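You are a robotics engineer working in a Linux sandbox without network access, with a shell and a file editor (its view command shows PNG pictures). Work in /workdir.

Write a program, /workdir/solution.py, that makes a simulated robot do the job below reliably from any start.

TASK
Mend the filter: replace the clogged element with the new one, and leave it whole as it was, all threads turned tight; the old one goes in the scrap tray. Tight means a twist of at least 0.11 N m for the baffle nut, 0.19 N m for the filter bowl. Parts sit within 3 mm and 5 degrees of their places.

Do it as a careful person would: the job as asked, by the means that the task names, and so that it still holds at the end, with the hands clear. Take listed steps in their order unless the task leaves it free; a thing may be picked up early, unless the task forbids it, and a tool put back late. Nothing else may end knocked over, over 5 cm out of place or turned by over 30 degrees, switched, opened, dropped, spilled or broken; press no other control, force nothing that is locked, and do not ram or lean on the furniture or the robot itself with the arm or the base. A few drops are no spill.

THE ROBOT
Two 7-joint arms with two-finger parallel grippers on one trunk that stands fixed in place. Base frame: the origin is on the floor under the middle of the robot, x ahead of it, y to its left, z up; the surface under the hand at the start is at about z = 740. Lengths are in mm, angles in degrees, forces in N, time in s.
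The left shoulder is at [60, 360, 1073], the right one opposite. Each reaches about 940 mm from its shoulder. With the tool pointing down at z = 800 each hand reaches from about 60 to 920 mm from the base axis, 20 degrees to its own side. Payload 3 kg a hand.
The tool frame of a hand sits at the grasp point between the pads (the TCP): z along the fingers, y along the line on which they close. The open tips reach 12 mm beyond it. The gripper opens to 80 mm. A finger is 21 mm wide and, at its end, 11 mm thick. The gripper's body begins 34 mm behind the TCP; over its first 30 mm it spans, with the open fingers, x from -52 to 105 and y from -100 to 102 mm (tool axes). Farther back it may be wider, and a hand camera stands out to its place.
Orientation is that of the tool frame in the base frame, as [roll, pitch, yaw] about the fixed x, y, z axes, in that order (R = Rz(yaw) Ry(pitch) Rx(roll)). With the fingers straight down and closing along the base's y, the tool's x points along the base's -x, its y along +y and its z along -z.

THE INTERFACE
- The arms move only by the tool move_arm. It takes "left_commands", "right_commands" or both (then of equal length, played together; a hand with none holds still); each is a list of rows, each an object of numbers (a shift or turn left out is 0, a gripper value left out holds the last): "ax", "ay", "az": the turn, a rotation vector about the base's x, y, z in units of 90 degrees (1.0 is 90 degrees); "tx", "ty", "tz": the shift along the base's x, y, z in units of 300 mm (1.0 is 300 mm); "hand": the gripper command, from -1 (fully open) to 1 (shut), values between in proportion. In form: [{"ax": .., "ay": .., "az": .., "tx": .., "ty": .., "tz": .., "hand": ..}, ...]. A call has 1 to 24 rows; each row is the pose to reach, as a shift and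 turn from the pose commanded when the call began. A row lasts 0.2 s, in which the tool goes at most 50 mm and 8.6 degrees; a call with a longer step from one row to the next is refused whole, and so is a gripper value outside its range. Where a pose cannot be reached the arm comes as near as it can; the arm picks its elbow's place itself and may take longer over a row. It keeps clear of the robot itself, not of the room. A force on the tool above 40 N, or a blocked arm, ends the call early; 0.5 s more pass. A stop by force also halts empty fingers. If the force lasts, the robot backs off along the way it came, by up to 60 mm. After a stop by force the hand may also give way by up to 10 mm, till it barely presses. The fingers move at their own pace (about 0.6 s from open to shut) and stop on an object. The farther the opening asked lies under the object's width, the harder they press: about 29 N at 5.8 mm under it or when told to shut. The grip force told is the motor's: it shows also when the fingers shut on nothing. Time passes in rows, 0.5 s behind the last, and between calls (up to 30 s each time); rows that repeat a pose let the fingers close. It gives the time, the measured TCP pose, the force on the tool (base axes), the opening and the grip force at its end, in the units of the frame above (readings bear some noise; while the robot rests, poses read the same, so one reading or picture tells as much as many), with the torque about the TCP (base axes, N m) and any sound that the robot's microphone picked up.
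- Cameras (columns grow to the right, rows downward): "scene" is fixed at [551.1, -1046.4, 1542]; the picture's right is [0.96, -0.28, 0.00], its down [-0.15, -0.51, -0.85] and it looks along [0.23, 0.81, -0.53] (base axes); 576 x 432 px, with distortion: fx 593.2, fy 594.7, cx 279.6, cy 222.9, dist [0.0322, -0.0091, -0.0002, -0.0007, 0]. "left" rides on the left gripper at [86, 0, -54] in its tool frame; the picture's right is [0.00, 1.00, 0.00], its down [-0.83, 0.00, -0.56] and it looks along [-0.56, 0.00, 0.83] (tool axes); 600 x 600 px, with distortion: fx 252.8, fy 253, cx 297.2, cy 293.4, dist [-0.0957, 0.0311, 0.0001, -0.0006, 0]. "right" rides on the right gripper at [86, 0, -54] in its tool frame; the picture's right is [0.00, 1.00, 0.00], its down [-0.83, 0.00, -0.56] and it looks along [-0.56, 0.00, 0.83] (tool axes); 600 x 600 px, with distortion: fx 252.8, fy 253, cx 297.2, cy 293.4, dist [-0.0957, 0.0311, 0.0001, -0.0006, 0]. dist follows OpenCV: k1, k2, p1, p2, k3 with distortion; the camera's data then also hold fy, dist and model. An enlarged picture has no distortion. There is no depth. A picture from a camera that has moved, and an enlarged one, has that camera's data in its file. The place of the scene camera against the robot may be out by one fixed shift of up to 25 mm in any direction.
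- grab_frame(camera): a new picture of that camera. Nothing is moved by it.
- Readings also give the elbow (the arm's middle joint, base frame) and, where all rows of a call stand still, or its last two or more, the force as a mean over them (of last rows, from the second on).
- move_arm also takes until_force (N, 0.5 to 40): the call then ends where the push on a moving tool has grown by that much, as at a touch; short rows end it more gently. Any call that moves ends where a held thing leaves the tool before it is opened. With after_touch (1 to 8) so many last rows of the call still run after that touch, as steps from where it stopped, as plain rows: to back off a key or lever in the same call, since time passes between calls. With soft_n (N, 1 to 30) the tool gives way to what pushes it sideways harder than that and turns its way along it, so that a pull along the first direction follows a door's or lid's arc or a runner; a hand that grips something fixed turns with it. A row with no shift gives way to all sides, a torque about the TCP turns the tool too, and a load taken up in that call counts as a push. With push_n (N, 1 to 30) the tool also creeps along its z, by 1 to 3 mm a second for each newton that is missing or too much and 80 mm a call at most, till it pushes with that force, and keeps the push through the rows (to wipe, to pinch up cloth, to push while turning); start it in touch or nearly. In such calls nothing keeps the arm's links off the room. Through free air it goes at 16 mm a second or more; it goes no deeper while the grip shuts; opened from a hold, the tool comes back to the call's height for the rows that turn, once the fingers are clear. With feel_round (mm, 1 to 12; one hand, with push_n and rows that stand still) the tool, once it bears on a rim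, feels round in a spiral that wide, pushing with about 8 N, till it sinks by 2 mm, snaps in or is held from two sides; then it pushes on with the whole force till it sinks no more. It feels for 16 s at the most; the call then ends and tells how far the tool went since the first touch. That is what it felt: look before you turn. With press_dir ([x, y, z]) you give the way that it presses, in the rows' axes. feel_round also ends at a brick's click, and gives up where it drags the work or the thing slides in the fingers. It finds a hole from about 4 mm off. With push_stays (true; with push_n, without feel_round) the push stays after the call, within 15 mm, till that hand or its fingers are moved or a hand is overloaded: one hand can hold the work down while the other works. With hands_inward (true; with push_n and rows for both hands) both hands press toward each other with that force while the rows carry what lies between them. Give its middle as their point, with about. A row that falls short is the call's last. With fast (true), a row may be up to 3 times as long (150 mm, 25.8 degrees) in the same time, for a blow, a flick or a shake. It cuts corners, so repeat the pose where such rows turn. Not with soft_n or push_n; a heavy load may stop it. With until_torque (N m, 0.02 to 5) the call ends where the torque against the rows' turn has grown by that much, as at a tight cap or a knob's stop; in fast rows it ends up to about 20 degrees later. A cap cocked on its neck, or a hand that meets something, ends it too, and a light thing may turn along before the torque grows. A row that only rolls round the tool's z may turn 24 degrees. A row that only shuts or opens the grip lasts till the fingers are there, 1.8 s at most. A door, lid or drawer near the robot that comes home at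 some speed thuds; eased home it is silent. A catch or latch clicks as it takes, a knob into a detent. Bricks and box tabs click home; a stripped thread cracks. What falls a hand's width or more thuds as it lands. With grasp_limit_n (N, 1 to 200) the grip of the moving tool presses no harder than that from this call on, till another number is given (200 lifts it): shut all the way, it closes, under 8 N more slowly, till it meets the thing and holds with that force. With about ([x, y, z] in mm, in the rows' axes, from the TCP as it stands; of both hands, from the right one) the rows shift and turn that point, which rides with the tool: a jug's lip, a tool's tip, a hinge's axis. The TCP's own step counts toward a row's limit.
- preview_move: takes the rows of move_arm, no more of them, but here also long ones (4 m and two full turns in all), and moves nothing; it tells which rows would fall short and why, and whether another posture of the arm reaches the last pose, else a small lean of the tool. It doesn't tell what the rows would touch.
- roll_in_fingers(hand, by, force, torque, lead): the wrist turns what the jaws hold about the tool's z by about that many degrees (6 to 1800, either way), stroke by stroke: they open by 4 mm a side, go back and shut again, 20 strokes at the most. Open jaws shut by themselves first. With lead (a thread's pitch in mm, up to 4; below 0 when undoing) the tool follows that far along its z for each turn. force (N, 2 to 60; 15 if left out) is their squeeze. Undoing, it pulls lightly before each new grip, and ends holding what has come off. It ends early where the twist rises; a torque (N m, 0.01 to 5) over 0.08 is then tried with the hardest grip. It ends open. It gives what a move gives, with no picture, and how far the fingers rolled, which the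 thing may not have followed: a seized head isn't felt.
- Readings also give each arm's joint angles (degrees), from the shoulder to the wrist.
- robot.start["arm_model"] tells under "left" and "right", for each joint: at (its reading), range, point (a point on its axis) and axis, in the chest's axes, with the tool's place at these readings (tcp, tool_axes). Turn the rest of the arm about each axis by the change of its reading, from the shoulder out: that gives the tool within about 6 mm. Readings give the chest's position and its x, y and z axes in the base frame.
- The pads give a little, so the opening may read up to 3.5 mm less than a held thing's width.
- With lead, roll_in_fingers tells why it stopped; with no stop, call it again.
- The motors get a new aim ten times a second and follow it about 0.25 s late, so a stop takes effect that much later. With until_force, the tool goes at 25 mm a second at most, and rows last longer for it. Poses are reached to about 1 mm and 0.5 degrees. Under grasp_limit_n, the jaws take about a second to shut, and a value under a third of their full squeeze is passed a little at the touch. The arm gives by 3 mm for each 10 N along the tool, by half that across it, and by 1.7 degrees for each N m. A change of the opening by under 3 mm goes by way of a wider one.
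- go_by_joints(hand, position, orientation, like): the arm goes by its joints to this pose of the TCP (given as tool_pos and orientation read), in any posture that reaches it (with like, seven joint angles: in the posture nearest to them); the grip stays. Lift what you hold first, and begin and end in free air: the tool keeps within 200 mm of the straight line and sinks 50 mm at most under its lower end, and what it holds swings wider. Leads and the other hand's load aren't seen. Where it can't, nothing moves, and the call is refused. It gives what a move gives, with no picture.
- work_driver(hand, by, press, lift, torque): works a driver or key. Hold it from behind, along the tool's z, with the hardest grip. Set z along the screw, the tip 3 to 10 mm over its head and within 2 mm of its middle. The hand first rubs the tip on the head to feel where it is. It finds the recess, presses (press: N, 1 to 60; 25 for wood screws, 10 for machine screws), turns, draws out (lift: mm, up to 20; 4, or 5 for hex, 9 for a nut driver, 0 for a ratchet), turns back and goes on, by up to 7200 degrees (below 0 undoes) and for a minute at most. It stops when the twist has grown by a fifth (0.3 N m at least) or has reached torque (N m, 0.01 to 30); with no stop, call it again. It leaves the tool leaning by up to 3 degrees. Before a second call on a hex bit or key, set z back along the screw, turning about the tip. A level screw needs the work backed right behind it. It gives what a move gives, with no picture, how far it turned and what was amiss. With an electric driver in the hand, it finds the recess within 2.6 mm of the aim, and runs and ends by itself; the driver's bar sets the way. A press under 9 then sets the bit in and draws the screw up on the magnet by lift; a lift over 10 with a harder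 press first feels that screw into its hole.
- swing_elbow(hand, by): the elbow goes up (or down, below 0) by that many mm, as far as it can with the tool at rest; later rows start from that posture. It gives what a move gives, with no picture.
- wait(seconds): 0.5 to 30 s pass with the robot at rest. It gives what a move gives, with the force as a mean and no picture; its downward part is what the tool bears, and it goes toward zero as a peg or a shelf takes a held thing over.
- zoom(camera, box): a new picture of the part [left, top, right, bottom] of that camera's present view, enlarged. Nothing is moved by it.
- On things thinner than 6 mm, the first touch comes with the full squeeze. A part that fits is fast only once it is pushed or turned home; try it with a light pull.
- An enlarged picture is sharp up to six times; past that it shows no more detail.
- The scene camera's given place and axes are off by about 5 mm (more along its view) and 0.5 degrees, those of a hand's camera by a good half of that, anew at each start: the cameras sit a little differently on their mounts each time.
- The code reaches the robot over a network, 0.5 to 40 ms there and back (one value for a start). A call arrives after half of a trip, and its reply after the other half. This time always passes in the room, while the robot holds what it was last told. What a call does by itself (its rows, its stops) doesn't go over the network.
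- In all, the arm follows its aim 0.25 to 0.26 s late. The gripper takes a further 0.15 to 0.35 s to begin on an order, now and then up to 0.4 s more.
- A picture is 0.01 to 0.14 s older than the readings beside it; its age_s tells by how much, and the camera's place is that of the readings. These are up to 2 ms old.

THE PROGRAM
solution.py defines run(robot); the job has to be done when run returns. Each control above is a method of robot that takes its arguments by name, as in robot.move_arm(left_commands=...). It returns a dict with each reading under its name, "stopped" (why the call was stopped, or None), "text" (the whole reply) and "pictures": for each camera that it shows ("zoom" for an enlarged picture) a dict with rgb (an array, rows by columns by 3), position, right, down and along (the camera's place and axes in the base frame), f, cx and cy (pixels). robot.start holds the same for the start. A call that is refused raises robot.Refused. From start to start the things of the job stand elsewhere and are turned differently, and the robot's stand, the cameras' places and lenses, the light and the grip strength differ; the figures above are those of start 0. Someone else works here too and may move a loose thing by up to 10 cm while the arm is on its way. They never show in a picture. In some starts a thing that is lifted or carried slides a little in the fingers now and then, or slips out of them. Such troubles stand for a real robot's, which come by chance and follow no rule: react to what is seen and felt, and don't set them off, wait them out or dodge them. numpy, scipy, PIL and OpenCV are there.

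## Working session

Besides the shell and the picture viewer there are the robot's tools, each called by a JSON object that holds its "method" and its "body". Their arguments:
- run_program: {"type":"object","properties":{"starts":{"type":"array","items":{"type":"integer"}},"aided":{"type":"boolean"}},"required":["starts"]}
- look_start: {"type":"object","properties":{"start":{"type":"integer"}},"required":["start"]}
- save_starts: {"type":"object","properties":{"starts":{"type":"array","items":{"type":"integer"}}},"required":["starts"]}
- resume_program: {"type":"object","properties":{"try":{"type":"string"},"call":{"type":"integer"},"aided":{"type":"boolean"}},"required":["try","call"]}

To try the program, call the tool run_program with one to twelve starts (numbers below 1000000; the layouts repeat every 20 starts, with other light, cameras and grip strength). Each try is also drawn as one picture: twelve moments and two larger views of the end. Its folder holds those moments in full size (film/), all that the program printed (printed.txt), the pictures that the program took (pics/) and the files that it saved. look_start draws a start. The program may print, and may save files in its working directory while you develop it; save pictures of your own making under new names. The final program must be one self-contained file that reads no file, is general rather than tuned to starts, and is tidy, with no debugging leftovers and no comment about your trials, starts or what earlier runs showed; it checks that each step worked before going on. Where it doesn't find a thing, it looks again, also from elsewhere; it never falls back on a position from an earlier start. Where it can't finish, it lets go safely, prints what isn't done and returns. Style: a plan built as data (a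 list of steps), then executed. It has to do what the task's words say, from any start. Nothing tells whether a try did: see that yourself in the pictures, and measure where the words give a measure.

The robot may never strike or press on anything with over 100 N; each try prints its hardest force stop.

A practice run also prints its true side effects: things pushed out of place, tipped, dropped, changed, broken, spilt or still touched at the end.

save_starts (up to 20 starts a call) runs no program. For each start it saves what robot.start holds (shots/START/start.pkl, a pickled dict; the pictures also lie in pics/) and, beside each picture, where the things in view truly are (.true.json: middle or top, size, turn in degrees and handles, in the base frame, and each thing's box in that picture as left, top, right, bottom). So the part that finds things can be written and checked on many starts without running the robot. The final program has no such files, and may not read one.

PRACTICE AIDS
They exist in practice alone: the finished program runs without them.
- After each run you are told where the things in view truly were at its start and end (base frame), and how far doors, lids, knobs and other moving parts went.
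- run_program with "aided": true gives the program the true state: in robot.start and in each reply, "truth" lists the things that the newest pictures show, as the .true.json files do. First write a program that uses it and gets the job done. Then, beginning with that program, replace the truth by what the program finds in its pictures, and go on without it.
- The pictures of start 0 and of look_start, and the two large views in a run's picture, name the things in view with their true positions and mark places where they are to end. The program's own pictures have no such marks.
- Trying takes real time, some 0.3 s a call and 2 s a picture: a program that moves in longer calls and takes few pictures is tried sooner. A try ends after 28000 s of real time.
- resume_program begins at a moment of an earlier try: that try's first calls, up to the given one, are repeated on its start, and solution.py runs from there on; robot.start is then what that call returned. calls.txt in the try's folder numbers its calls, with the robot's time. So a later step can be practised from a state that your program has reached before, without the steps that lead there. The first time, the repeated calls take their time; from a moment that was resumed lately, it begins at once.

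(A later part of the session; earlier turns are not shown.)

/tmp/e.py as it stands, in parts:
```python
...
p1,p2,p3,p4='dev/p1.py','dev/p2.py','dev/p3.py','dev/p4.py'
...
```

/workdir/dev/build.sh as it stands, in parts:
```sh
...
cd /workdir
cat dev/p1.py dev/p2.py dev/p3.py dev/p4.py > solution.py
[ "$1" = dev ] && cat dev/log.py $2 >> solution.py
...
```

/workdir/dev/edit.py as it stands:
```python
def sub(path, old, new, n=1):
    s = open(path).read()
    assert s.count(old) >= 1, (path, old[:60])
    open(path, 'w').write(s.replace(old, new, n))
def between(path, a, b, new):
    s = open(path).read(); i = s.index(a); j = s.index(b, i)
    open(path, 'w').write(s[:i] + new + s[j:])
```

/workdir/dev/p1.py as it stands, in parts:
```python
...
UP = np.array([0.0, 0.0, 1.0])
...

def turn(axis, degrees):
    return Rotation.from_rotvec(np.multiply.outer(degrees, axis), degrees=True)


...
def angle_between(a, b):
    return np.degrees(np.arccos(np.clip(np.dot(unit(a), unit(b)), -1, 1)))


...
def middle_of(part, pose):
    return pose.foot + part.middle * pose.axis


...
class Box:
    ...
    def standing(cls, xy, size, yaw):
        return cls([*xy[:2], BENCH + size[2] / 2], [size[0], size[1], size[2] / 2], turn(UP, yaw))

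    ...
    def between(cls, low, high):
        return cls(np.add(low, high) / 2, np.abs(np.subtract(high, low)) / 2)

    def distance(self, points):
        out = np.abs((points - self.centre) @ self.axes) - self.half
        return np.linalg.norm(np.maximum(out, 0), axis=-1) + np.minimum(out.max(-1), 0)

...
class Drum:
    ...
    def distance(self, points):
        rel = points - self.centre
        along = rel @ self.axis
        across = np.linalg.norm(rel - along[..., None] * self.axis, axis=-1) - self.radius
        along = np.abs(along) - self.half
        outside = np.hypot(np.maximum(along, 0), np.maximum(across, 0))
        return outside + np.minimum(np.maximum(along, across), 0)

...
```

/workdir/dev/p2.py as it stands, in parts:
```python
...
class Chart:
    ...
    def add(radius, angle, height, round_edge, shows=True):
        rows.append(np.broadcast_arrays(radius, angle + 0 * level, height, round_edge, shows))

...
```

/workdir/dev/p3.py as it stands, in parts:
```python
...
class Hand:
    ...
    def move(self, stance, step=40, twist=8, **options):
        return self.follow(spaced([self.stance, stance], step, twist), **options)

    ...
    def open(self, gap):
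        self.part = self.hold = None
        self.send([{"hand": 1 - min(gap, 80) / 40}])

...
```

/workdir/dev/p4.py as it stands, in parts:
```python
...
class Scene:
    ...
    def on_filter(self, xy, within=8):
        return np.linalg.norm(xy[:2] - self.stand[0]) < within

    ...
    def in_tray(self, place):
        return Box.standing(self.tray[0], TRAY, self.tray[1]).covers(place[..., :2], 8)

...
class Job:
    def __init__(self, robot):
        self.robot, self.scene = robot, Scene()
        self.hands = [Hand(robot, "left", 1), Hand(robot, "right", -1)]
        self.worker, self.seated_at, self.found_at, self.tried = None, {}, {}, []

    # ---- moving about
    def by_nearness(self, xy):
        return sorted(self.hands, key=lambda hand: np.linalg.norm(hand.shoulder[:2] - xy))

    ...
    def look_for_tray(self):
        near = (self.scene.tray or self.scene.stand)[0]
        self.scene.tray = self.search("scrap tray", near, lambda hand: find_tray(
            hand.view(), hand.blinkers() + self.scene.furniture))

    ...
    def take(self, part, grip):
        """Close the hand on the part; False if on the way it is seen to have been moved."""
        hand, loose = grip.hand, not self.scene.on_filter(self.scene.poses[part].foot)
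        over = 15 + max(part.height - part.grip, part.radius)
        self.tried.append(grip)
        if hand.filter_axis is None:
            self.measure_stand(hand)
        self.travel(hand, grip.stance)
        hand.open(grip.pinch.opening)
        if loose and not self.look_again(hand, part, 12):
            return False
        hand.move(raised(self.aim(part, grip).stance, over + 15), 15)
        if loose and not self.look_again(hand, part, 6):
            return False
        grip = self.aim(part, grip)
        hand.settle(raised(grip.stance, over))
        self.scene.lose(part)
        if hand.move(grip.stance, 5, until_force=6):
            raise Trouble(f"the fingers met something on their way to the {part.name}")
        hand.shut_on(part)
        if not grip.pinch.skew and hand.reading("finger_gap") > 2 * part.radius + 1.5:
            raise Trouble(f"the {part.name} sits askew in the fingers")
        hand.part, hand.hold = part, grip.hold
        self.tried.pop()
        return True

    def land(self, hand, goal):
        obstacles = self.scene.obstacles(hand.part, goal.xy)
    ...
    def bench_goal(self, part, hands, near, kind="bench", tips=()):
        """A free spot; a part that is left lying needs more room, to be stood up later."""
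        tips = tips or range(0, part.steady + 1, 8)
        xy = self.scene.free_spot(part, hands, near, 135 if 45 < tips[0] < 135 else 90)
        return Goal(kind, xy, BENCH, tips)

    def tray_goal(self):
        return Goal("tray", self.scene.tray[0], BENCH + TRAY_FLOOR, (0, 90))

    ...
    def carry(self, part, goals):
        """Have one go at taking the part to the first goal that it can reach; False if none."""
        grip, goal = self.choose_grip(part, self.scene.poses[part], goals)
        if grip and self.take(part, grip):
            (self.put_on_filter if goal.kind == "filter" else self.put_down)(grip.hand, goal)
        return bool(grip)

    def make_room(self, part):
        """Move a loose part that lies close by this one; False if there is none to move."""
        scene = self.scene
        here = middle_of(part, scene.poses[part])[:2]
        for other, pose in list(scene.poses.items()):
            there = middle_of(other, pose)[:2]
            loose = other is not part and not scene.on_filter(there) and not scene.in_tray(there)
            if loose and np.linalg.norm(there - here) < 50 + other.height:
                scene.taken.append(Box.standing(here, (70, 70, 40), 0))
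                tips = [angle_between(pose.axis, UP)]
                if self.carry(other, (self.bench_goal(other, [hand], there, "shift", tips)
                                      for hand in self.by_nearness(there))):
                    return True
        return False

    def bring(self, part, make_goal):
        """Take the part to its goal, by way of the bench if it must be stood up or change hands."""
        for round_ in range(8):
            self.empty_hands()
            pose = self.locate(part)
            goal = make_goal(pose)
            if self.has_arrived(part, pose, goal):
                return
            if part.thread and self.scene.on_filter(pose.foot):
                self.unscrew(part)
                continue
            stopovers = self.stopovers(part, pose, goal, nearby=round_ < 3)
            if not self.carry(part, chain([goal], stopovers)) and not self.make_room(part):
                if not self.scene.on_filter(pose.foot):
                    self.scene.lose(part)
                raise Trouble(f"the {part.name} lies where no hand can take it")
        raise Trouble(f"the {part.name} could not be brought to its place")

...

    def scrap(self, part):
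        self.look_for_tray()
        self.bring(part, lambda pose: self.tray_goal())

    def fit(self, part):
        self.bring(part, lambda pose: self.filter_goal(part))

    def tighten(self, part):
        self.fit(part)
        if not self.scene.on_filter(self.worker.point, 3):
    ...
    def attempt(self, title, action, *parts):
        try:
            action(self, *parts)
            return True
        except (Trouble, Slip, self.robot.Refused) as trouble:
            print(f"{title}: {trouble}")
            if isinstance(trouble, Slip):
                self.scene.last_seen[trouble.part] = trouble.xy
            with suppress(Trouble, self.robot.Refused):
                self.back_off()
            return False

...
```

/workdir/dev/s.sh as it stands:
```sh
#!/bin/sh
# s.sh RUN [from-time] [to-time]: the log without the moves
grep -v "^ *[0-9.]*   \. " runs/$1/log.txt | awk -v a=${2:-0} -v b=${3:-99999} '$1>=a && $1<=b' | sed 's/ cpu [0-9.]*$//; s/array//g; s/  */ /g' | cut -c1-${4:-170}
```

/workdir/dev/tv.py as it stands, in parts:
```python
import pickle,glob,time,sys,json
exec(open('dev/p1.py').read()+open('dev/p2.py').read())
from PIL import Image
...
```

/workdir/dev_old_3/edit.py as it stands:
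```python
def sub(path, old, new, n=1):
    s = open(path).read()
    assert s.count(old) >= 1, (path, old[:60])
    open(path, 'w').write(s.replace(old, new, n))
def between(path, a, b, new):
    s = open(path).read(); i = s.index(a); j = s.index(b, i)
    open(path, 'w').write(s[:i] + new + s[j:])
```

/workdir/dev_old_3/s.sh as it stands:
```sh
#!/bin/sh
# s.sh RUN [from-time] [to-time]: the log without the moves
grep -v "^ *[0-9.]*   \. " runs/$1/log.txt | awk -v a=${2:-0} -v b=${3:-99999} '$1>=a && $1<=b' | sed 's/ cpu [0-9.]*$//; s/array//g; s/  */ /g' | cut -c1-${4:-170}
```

```bash
cd /workdir; dev/s.sh 024_start243 150 565 | cut -c1-200 | head -110; cat runs/024_start243/printed.txt | head -30
```

```text
 187.2 unscrew [ 764.9 -149.9]
 187.2 STEP set the baffle nut aside
 190.6 FORCED DROP baffle nut [ 766.6 -180.4 888.4]
 190.6 SAY set the baffle nut aside: the baffle nut slipped out of the fingers
 192.8 examine baffle nut pic 112 0.50 at [ 753.9 -217.4 748. ] tip 180 err [-5.1 -2.4 -7. ] truetilt 172
 192.8 examine baffle nut pic 113 0.36 at [854.7 21.3 754.4] tip 102 err [ 95.7 236.3 -0.6] truetilt 172
 192.8 examine baffle nut pic 114 0.00 [802. 2.]
 192.8 height_on_filter baffle nut pic 115 0.00 rise -4.00 (([ 759., -215., 755.]), 172)
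 207.7 examine baffle nut pic 119 0.52 at [ 762.4 -216.5 748. ] tip 180 err [ 3.4 -1.5 -7. ] truetilt 172
 207.7 height_on_filter baffle nut pic 120 0.00 rise 4.80 (([ 759., -215., 755.]), 172)
 213.6 height_on_filter baffle nut pic 123 0.47 rise 16.00 (([ 759., -215., 755.]), 172)
 218.2 height_on_filter baffle nut pic 126 0.34 rise 3.80 (([ 759., -215., 755.]), 172)
 226.5 examine baffle nut pic 130 0.55 at [ 754.3 -217.4 748. ] tip 180 err [-4.7 -2.4 -7. ] truetilt 172
 226.5 examine baffle nut pic 131 0.40 at [857.3 23.2 754.4] tip 102 err [ 98.3 238.2 -0.6] truetilt 172
 226.5 height_on_filter baffle nut pic 132 0.00 rise -2.60 (([ 759., -215., 755.]), 172)
 238.3 examine baffle nut pic 135 0.51 at [ 763.6 -209.9 748. ] tip 180 err [ 4.6 5.1 -7. ] truetilt 172
 238.3 height_on_filter baffle nut pic 136 0.00 rise 2.80 (([ 759., -215., 755.]), 172)
 245.7 choose_grip None
 255.2 can_reach True [ 767.5 -252.7 809. 60. 0. ] [ 775. -405. 809. 40. -0.]
 255.2 choose_grip right [ 767.5 -252.7 809. 60. 0. ] slant -0 (65.5, 0, 62) -> shift [ 775. -405.]
 259.2 examine filter bowl pic 144 0.70 at [ 768.6 -252.4 790. ] tip 0 err [-0.4 0.6 0. ] truetilt 0
 262.1 examine filter bowl pic 146 0.69 at [ 768.7 -252.7 790. ] tip 0 err [-0.3 0.3 0. ] truetilt 0
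 273.1 check_goal shift [ 775. -405.]
 280.3 examine filter bowl pic 159 0.67 at [ 774.6 -404.8 790. ] tip 0 err [-0.4 0.2 0. ] truetilt 0
 280.3 make_room True
 280.3 choose_grip None
 280.3 make_room False
 280.3 SAY set the baffle nut aside: the baffle nut lies where no hand can take it
 290.7 examine baffle nut pic 163 0.58 at [ 761.3 -212.6 754.4] tip 102 err [2.3 7.4 2.4] truetilt 157
 290.7 examine baffle nut pic 164 0.22 at [780.8 494.5 754.4] tip 102 err [ 21.8 714.5 2.4] truetilt 157
 290.7 height_on_filter baffle nut pic 165 0.00 rise 11.00 (([ 759., -220., 752.]), 157)
 290.7 choose_grip None
 290.7 make_room False
 290.7 SAY set the baffle nut aside: the baffle nut lies where no hand can take it
 290.7 examine baffle nut pic 167 0.57 at [ 761.3 -212.6 754.4] tip 102 err [2.3 7.4 2.4] truetilt 157
 290.7 examine baffle nut pic 168 0.21 at [761.9 479.4 748. ] tip 0 err [ 2.9 699.4 -4. ] truetilt 157
 290.7 height_on_filter baffle nut pic 169 0.00 rise 11.00 (([ 759., -220., 752.]), 157)
 313.9 examine baffle nut pic 173 0.51 at [ 765.8 -225.5 754.4] tip 102 err [ 6.8 -5.5 2.4] truetilt 157
 313.9 height_on_filter baffle nut pic 174 0.00 rise 4.20 (([ 759., -220., 752.]), 157)
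 319.7 examine baffle nut pic 177 0.51 at [ 758.9 -221.2 748. ] tip 180 err [-0.1 -1.2 -4. ] truetilt 157
 319.7 height_on_filter baffle nut pic 178 0.00 rise 4.00 (([ 759., -220., 752.]), 157)
 327.3 examine baffle nut pic 181 0.46 at [ 754.3 -212.4 754.4] tip 102 err [-4.7 7.6 2.4] truetilt 157
 327.3 height_on_filter baffle nut pic 182 0.00 rise 5.60 (([ 759., -220., 752.]), 157)
 338.0 examine baffle nut pic 186 0.51 at [ 755.2 -224.6 748. ] tip 180 err [-3.8 -4.6 -4. ] truetilt 157
 338.0 examine baffle nut pic 187 0.36 at [857.1 23.7 754.4] tip 102 err [ 98.1 243.7 2.4] truetilt 157
 338.0 height_on_filter baffle nut pic 188 0.00 rise -3.60 (([ 759., -220., 752.]), 157)
 349.0 examine baffle nut pic 191 0.47 at [ 763.9 -216.6 754.4] tip 102 err [4.9 3.4 2.4] truetilt 157
 349.0 height_on_filter baffle nut pic 192 0.00 rise 2.80 (([ 759., -220., 752.]), 157)
 356.6 examine baffle nut pic 196 0.45 at [ 762.2 -225.5 748. ] tip 0 err [ 3.2 -5.5 -4. ] truetilt 157
 356.6 choose_grip None
 356.6 make_room False
 356.6 SAY set the baffle nut aside: the baffle nut lies where no hand can take it
 356.6 examine baffle nut pic 198 0.50 at [ 749.4 -218.7 754.4] tip 102 err [-9.6 1.3 2.4] truetilt 157
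 356.6 height_on_filter baffle nut pic 199 0.00 rise 2.00 (([ 759., -220., 752.]), 157)
 356.6 examine baffle nut pic 201 0.44 at [ 761.4 -224.2 748. ] tip 0 err [ 2.4 -4.2 -4. ] truetilt 157
 373.8 examine baffle nut pic 205 0.48 at [ 766.2 -225.7 754.4] tip 102 err [ 7.2 -5.7 2.4] truetilt 157
 373.8 examine baffle nut pic 206 0.00 [790. 0.]
 373.8 height_on_filter baffle nut pic 207 0.00 rise 4.20 (([ 759., -220., 752.]), 157)
 380.7 examine baffle nut pic 210 0.50 at [ 758.9 -221. 748. ] tip 180 err [-0.1 -1. -4. ] truetilt 157
 380.7 height_on_filter baffle nut pic 211 0.00 rise 4.40 (([ 759., -220., 752.]), 157)
 387.4 examine baffle nut pic 214 0.43 at [ 751.8 -209.9 754.4] tip 102 err [-7.2 10.1 2.4] truetilt 157
 387.4 height_on_filter baffle nut pic 215 0.00 rise -1.00 (([ 759., -220., 752.]), 157)
 397.1 examine baffle nut pic 219 0.45 at [ 759. -221.4 748. ] tip 180 err [ 0. -1.4 -4. ] truetilt 157
 397.1 examine baffle nut pic 220 0.35 at [857.2 23.6 754.4] tip 102 err [ 98.2 243.6 2.4] truetilt 157
 397.1 height_on_filter baffle nut pic 221 0.00 rise -3.20 (([ 759., -220., 752.]), 157)
 407.3 examine baffle nut pic 224 0.50 at [ 765.1 -217.1 754.4] tip 102 err [6.1 2.9 2.4] truetilt 157
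 407.3 height_on_filter baffle nut pic 225 0.00 rise 2.60 (([ 759., -220., 752.]), 157)
 414.7 examine baffle nut pic 229 0.44 at [ 761.8 -224.5 748. ] tip 0 err [ 2.8 -4.5 -4. ] truetilt 157
 414.7 choose_grip None
 414.7 make_room False
 414.7 SAY set the baffle nut aside: the baffle nut lies where no hand can take it
 414.7 examine baffle nut pic 231 0.49 at [ 764.7 -223.2 754.4] tip 102 err [ 5.7 -3.2 2.4] truetilt 157
 414.7 height_on_filter baffle nut pic 232 0.00 rise 2.00 (([ 759., -220., 752.]), 157)
 414.7 examine baffle nut pic 234 0.45 at [ 762.5 -225.7 748. ] tip 0 err [ 3.5 -5.7 -4. ] truetilt 157
 436.0 examine baffle nut pic 238 0.48 at [ 765. -214.6 754.4] tip 102 err [6. 5.4 2.4] truetilt 157
 436.0 height_on_filter baffle nut pic 239 0.00 rise 3.80 (([ 759., -220., 752.]), 157)
 441.6 examine baffle nut pic 242 0.50 at [ 758.9 -220.8 748. ] tip 180 err [-0.1 -0.8 -4. ] truetilt 157
 441.6 height_on_filter baffle nut pic 243 0.00 rise 3.00 (([ 759., -220., 752.]), 157)
 449.2 examine baffle nut pic 246 0.46 at [ 752.9 -218.9 754.4] tip 102 err [-6.1 1.1 2.4] truetilt 157
 449.2 height_on_filter baffle nut pic 247 0.00 rise 6.00 (([ 759., -220., 752.]), 157)
 459.8 examine baffle nut pic 251 0.50 at [ 758.8 -221.4 748. ] tip 180 err [-0.2 -1.4 -4. ] truetilt 157
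 459.8 examine baffle nut pic 252 0.35 at [855.4 21.6 754.4] tip 102 err [ 96.4 241.6 2.4] truetilt 157
 459.8 examine baffle nut pic 253 0.35 at [ 808.2 -144.6 762.4] tip 102 err [49.2 75.4 10.4] truetilt 157
 459.8 height_on_filter baffle nut pic 254 0.00 rise -2.00 (([ 759., -220., 752.]), 157)
 474.0 examine baffle nut pic 257 0.49 at [ 764.2 -216.4 754.4] tip 102 err [5.2 3.6 2.4] truetilt 157
 474.0 examine baffle nut pic 258 0.40 at [834.1 -37.5 748. ] tip 0 err [ 75.1 182.5 -4. ] truetilt 157
 474.0 height_on_filter baffle nut pic 259 0.00 rise 2.00 (([ 759., -220., 752.]), 157)
 484.3 examine baffle nut pic 263 0.48 at [ 758.3 -215.7 754.4] tip 102 err [-0.7 4.3 2.4] truetilt 157
 484.3 choose_grip None
 496.5 can_reach True [ 769.1 -301.1 764. 60. 0. ] [ 775. -525. 764. 50. 0.]
 496.5 choose_grip right [ 769.1 -301.1 764. 60. 0. ] slant -0 (20.5, 0, 43) -> shift [ 775. -525.]
 500.9 examine new element pic 268 0.71 at [ 766.3 -305.7 756. ] tip 0 err [-0.7 0.3 0. ] truetilt 0
 503.6 examine new element pic 270 0.63 at [ 766.7 -305.2 756. ] tip 0 err [-0.3 0.8 0. ] truetilt 0
 515.6 check_goal shift [ 775. -525.]
 523.7 examine new element pic 283 0.72 at [ 774.2 -525.6 756. ] tip 0 err [-0.8 0.4 0. ] truetilt 0
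 523.7 make_room True
 523.7 can_reach True [ 758.9 -223.1 758.6 -90. 40. ] [ 660. -383.4 761.7 40. -24. ]
 523.7 choose_grip right [ 758.9 -223.1 758.6 -90. 40. ] slant -140 (13, 0, 46) -> stopover [ 670. -375.]
 534.5 examine baffle nut pic 287 0.53 at [ 758.3 -224.6 748. ] tip 180 err [-0.7 -4.6 -4. ] truetilt 157
 537.8 examine baffle nut pic 289 0.52 at [ 758.8 -221.6 748. ] tip 180 err [-0.2 -1.6 -4. ] truetilt 157
 553.3 check_goal stopover [ 670. -375.]
 562.4 examine baffle nut pic 303 0.61 at [ 663.1 -374.9 748. ] tip 180 err [-0.9 0.1 0. ] truetilt 180
 562.4 can_reach True [ 662.8 -373. 758.5 100. 32. ] [ 660. -383.4 761.3 40. -32. ]
 562.4 choose_grip right [ 662.8 -373. 758.5 100. 32. ] slant -148 (13, 0, 46) -> stopover [ 670. -375.]
set the filter bowl aside: the filter bowl slipped out of the fingers
set the baffle nut aside: the baffle nut slipped out of the fingers
set the baffle nut aside: the baffle nut lies where no hand can take it
set the baffle nut aside: the baffle nut lies where no hand can take it
set the baffle nut aside: the baffle nut lies where no hand can take it
set the baffle nut aside: the baffle nut lies where no hand can take it
The filter is mended.
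```

```bash
cd /workdir; rm -rf dev_old_4; cp -r dev dev_old_4; cat > /tmp/ed.py <<'EOF'
exec(open('dev/edit.py').read())
P='dev/p4.py'
sub(P, """        self.worker, self.seated_at, self.found_at, self.tried = None, {}, {}, []
""", """        self.worker = None  # the hand that does the screwing
        self.seated_at = {}  # how high each threaded part was seen to sit before it was undone
        self.found_at = {}  # where the searches for each part have ended
        self.tried = []  # the grips that came to nothing
        self.fallen = set()  # the parts that have slipped and not been taken up since
""")
sub(P, """        self.tried.pop()
        return True
""", """        self.tried.pop()
        self.fallen.discard(part)
        return True
""")
between(P, "    def make_room(self, part):", "    def bring(self, part, make_goal):", '''    def make_room(self, part):
        """Move the nearest loose part that is close by this one; False if there is none to move."""
        scene = self.scene
        places = {other: middle_of(other, pose)[:2] for other, pose in scene.poses.items()}
        here = places.pop(part)
        for other, there in sorted(places.items(), key=lambda item: distance(item[1], here)):
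            loose = not scene.on_filter(there) and not scene.in_tray(there)
            if loose and distance(there, here) < 80 + other.height:
                scene.taken.append(Box.standing(here, (70, 70, 40), 0))
                tips = [angle_between(scene.poses[other].axis, UP)]
                if self.carry(other, (self.bench_goal(other, [hand], there, "shift", tips)
                                      for hand in self.by_nearness(there))):
                    return True
        return False

''')
sub(P, """    def scrap(self, part):
        self.look_for_tray()
        self.bring(part, lambda pose: self.tray_goal())
""", '''    def scrap(self, part):
        """Set the part down in the tray; if it has fallen in, have one go at doing so properly."""
        self.look_for_tray()
        self.bring(part, lambda pose: self.tray_goal())
        if part in self.fallen:
            self.fallen.remove(part)
            self.carry(part, [self.tray_goal()])
            self.bring(part, lambda pose: self.tray_goal())
''')
sub(P, """                self.scene.last_seen[trouble.part] = trouble.xy
""", """                self.scene.last_seen[trouble.part] = trouble.xy
                self.fallen.add(trouble.part)
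""")
sub('dev/p1.py', "def turn(axis, degrees):", """def distance(a, b):
    return np.linalg.norm(np.subtract(a, b), axis=-1)


def turn(axis, degrees):""")
EOF
python3 /tmp/ed.py; awk 'length>100 {print FILENAME":"FNR": "length}' dev/p[1-4].py | wc -l; grep -n "np.linalg.norm(" dev/p[1-4].py
```

```text
35
dev/p1.py:102:    return v / (np.linalg.norm(v, axis=-1, keepdims=True) + 1e-12)
dev/p1.py:106:    return np.linalg.norm(np.subtract(a, b), axis=-1)
dev/p1.py:158:        return np.linalg.norm(np.maximum(out, 0), axis=-1) + np.minimum(out.max(-1), 0)
dev/p1.py:179:        across = np.linalg.norm(rel - along[..., None] * self.axis, axis=-1) - self.radius
dev/p2.py:30:        return max(0.8, round(2 * mm * self.f / np.linalg.norm(pose.foot[0] - self.eye)) / 2)
dev/p2.py:217:            radius = np.linalg.norm(chart.points - spot, axis=-1)
dev/p2.py:242:    away, toward = np.linalg.norm(toward, axis=-1), unit(toward)
dev/p2.py:279:    step = np.linalg.norm(sample(tones, pixels + normals) - sample(tones, pixels - normals), axis=-1)
dev/p2.py:323:                scores[np.linalg.norm(grid - guess, axis=1) < 4] = 0
dev/p2.py:379:    slope = np.linalg.norm(np.gradient(tones, axis=(0, 1)), axis=(0, 3))
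dev/p3.py:47:    rows = np.maximum(np.linalg.norm(change[:, :3], axis=1) / step,
dev/p3.py:48:                      np.linalg.norm(change[:, 3:], axis=1) / twist)
dev/p3.py:112:        return 712 - np.linalg.norm(self.wrist(stance) - self.shoulder, axis=-1)
dev/p3.py:139:                       key=lambda option: np.linalg.norm(option - last))
dev/p3.py:159:            lag = (rotation * attitude(leg).inv()).magnitude() * 100 + np.linalg.norm(point - leg[:, :3], axis=1)
dev/p4.py:114:        return np.linalg.norm(xy[:2] - self.stand[0]) < within
dev/p4.py:164:        cost = np.linalg.norm(points[:, :2] - near, axis=1) + [5, 1.2, 12, 10] @ lacks
dev/p4.py:191:        return sorted(self.hands, key=lambda hand: np.linalg.norm(hand.shoulder[:2] - xy))
dev/p4.py:198:            if other is not hand and np.linalg.norm(other.point - self.parking(other)[:3]) > 20:
dev/p4.py:232:        yield from sorted(self.hands, key=lambda hand: np.linalg.norm(hand.point[:2] - near))
dev/p4.py:290:                    again = any(np.linalg.norm(middle_of(part, pose) - old) < 10 for old in earlier)
dev/p4.py:311:        shift = np.linalg.norm(middle_of(part, pose) - middle_of(part, before))
dev/p4.py:435:            if np.linalg.norm(checked.xy - goal.xy) < 8:
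dev/p4.py:572:            if np.linalg.norm(hand.point[:2] - stance[:2]) > 10 or abs(hand.stance[4]) > 2:
dev/p4.py:586:        if np.linalg.norm(hand.point - stance[:3]) > 1 and hand.move(stance, 5, until_force=8):
dev/p4.py:670:            np.linalg.norm(hand.shoulder[:2] - scene.stand[0]) / 30))
```

```bash
cd /workdir; awk 'length>100 {print FILENAME":"FNR": "$0}' dev/p[1-4].py; cat dev/reg.py | head -40; cat dev/plan.py
```

```text
dev/p1.py:192:     return [Drum(pose, radius + margin, low - margin, high + margin) for radius, low, high in part.drums]
dev/p2.py:121:         valid = np.roll(seen, -6, 0) & np.roll(seen, 2, 0) & (chart.points[..., 0] > chart.points[..., 0].mean())
dev/p2.py:189:     ring = cv2.GaussianBlur(((radius > 2.5) & (radius < 5)).astype(np.float32), (0, 0), 0.3 / chart.step)
dev/p2.py:218:             bright, dark = np.median(red[(radius > 3.2) & (radius < 4)]), np.median(red[radius < 1.5])
dev/p2.py:219:             socket = np.clip(2 * (bright - red) / max(bright - dark, 1) - 0.5, 0, 1) * (radius < 3.5)
dev/p2.py:231:         return np.r_[np.concatenate(errors) / 0.5, guess[:3] / 2.5, guess[3:6] / 0.25, guess[8] / 0.5]
dev/p2.py:279:     step = np.linalg.norm(sample(tones, pixels + normals) - sample(tones, pixels - normals), axis=-1)
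dev/p2.py:280:     framed = ((pixels > 2 * sigma) & (pixels < np.array(tones.shape[1::-1]) - 2 * sigma - 1)).all(-1)
dev/p3.py:68:     bodies = [Box.between(*box) for box in boxes] + [Drum(tool, 90, -160, -115), Drum(tool, 70, -280, -160)]
dev/p3.py:70:     return np.concatenate([body.skin(14) for body in bodies] + [bulge + [0, y, -81] for y in (-55, 55)])
dev/p3.py:89:         return self.reading("tool_pos"), Rotation.from_euler("xyz", self.reading("orientation"), degrees=True)
dev/p3.py:115:         """How near the skin and the forearm come, at each stance, to the obstacles and the bench."""
dev/p3.py:146:         rows = self.rows(np.vstack([spaced(leg, 400, 60) for leg in zip([self.stance, *stances], stances)]))
dev/p3.py:159:             lag = (rotation * attitude(leg).inv()).magnitude() * 100 + np.linalg.norm(point - leg[:, :3], axis=1)
dev/p3.py:221:             middle = np.clip([self.lens["cx"], self.lens["cy"]] + scale * local[:2], half, 600 - half)
dev/p3.py:223:         return View(self.robot.zoom(camera=self.name, box=box)["pictures"]["zoom"], self.mount, self.grey)
dev/p4.py:15:     """Of (cost, option), the least once its penalty is added; penalties are worked out as needed."""
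dev/p4.py:25:     return grip.hand is other.hand and np.all(np.abs(grip.stance - other.stance) < [15, 15, 15, 25, 10])
dev/p4.py:90:             stances = stance_for(hold.foot + part.grip * hold.axis, place, hand.unwrap(place, YAWS), lean)
dev/p4.py:91:             costs = strain(hand, stances, slack) + (abs(tip) - min(goal.tips)) / (30 if goal.kind == "tray" else 2)
dev/p4.py:147:             return [body for body in bodies if isinstance(body, Box) or not self.on_filter(body.centre)]
dev/p4.py:154:         return [Drum(Pose(np.r_[self.poses[BOWL].foot[:2], BENCH], UP), BOWL.radius + 100, 0, BOWL.height)]
dev/p4.py:172: LOOKOUTS = ((-110, 0, 0), (0, -140, 70), (0, 140, -70), (20, 0, 180), (-130, -280, 0), (-130, 280, 0))
dev/p4.py:237:                 self.travel(hand, hand.drawn_in(np.array([*xy, BENCH + 250, hand.unwrap(xy, yaw), 0])))
dev/p4.py:273:         spots = [xy for xy in likely_spots(hand.view(), part.colour, hidden) if scene.margin(xy) > 10]
dev/p4.py:301:         """Take a loose part's pose afresh, and search for it if it is gone. True if it has not moved."""
dev/p4.py:323:         """Find the filter's axis, and how this hand's camera sits, from three views of the screws."""
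dev/p4.py:330:             sightings += [(view.picture, *screw) for screw in find_screws(view, pattern[0] if pattern else xy, yaw)]
dev/p4.py:430:         """Set the held part on the bench or in the tray, by touch, and see how it has come to rest."""
dev/p4.py:459:         resting = stance_for(hand.hold.foot, np.r_[hand.filter_axis, goal.floor], *self.land(hand, goal)[3:])
dev/p4.py:491:         """Goals on the bench at which the part gets stood up, changes hands or at least lies free."""
dev/p4.py:495:         spots = [([hand], here) for hand in self.by_nearness(here) if hand.spare_reach(at_goal) > 10]
dev/p4.py:496:         spots = spots * nearby + [(hands, goal.xy) for hands in (self.hands, self.hands[:1], self.hands[1:])]
dev/p4.py:592:         """The fingers draw the hand to the true axis along their closing line: note where that is."""
dev/p4.py:596:         hand.filter_axis = hand.filter_axis + 0.7 * closing * ((point[:2] - hand.filter_axis) @ closing)
exec(open('/workdir/dev/data.py').read())
import time
def one(name):
    r=Run(name); rng=np.random.default_rng(1); out=[]
    st=[l for l in r.lines if 'measure_stand' in l][0]; c=np.array([float(x) for x in re.findall(r'\[(.*?)\]',st)[1].split()])
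    for part,n,l in r.events('examine'):
        m=re.search(r'pic \d+ (-?[\d.]+) at \[(.*?)\] tip (\d+) err \[(.*?)\] truetilt (\d+)',l)
        if not m: continue
        at=np.array([float(x) for x in m[2].split()]); err=np.array([float(x) for x in m[4].split()]); old=float(m[1]); true=np.linalg.norm(err)<8
        if part is BOWL and 45<int(m[3])<135 or (not true and old<0.3) or (true and old>0.58 and part is not NEW and rng.random()<0.6): continue
        floor=744 if part is OLD and at[2]>758 else 740
        v=r.view(n); t=time.time(); S=Scene(); S.stand=(c,0); S.tray=(c+[40,220],0); sc,p=best(f for f in fit_resting(v,part,at[:2]+rng.uniform(-9,9,2),18,S.floor_at,stand_solids(c,0)) if shows_colour(v,part,f[1]))
        ok=p is not None and shows_colour(v,part,p)
        e=np.linalg.norm(p.foot+p.axis*part.height/2-(at-err)) if p else -1
        out.append((name,n,part.name,true,old,round(sc*ok,2),round(np.linalg.norm(err),1),round(e,1),time.time()-t))
    return out
if __name__=='__main__':
    from multiprocessing import Pool
    names=[r.run for r in runs(*sys.argv[1:])]
    with Pool() as P: R=sum(P.map(one,names,1),[])
    T=[r for r in R if r[3]]; print(len(T),'true; mean time',np.mean([r[8] for r in R]))
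    for r in T:
        if r[4]-r[5]>0.02 or r[5]<0.58 or r[7]>r[6]+0.7: print(*r[:8])
    print('false',sorted([(float(r[5]),r[4],r[0][-3:],r[1],r[2][:3]) for r in R if not r[3]],reverse=True)[:14])
import pickle,json,time,glob
exec(''.join(open(f'dev/p{i}.py').read() for i in (1,2,3,4)))
np.set_printoptions(suppress=True,precision=0,linewidth=200)
class Rb: pass
def world(i):
    r=Rb(); r.preview_move=lambda **k:{}; r.start=pickle.load(open(f'shots/{i}/start.pkl','rb')); j=Job(r); T={}
    for f in glob.glob(f'shots/{i}/**/*.true.json',recursive=True):
        d=json.load(open(f)); d=d['things'] if isinstance(d,dict) else d
        for t in d: T[t['name']]=t
    c=np.array(T['filter bowl']['centre'][:2]); s=j.scene
    j.make_way=lambda h:None
    s.stand=(c,0); s.tray=(c+[40,220],0); s.corners=(np.array([564,c[1]-640]),np.array([1140,c[1]+640]))
    ch=bench_chart(); D=[]
    for h in j.hands:
        p=r.start['pictures'][h.name]; K=np.array([[p['f'],0,p['cx']],[0,p['f'],p['cy']],[0,0,1]]); p=dict(p,rgb=cv2.undistort(p['rgb'],K,np.array(p['dist'])))
        t,se=ch.draw(View(p),h.blinkers()); D.append((t-np.median(t[se],0),se))
    s.furniture=find_board(ch,D)
    for p in (BOWL,NUT,OLD): s.poses[p]=Pose(np.r_[c,BENCH+p.seat],UP)
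    s.poses[NEW]=Pose(np.r_[T['new element']['centre'][:2],BENCH],UP)
    j.worker=min(j.hands[::-1],key=lambda h:round(np.linalg.norm(h.shoulder[:2]-c)/30))
    return j,c
def show(j,p,g):
    (h,st,hold,sk),g=j.choose_grip(p,j.scene.poses[p],chain([g],j.stopovers(p,j.scene.poses[p],g,True))); ld=landing(h,p,hold,g,j.scene.obstacles(p,g.xy))
    return '%s %s->%s %s room %.0f'%(h.name[0],st[3:],g.kind,ld[1][3:],h.clearance(st[None],hand_skin(p.opening),j.scene.obstacles(p,j.scene.poses[p].foot))[0][0])
if __name__=='__main__':
  for i in range(20):
    j,c=world(i); s=j.scene; t=time.time(); o=[]
    for p in (BOWL,NUT):
        xy=s.free_spot(p,[j.worker],c,90); s.poses[p]=Pose(np.r_[xy,BENCH],UP); o.append(xy)
    a=show(j,OLD,j.tray_goal()); s.poses.pop(OLD)
    print(i,c[1],j.worker.name[0],*o,'old',a,'new',s.poses[NEW].foot[:2],show(j,NEW,j.filter_goal(NEW)),round(time.time()-t,1))
```

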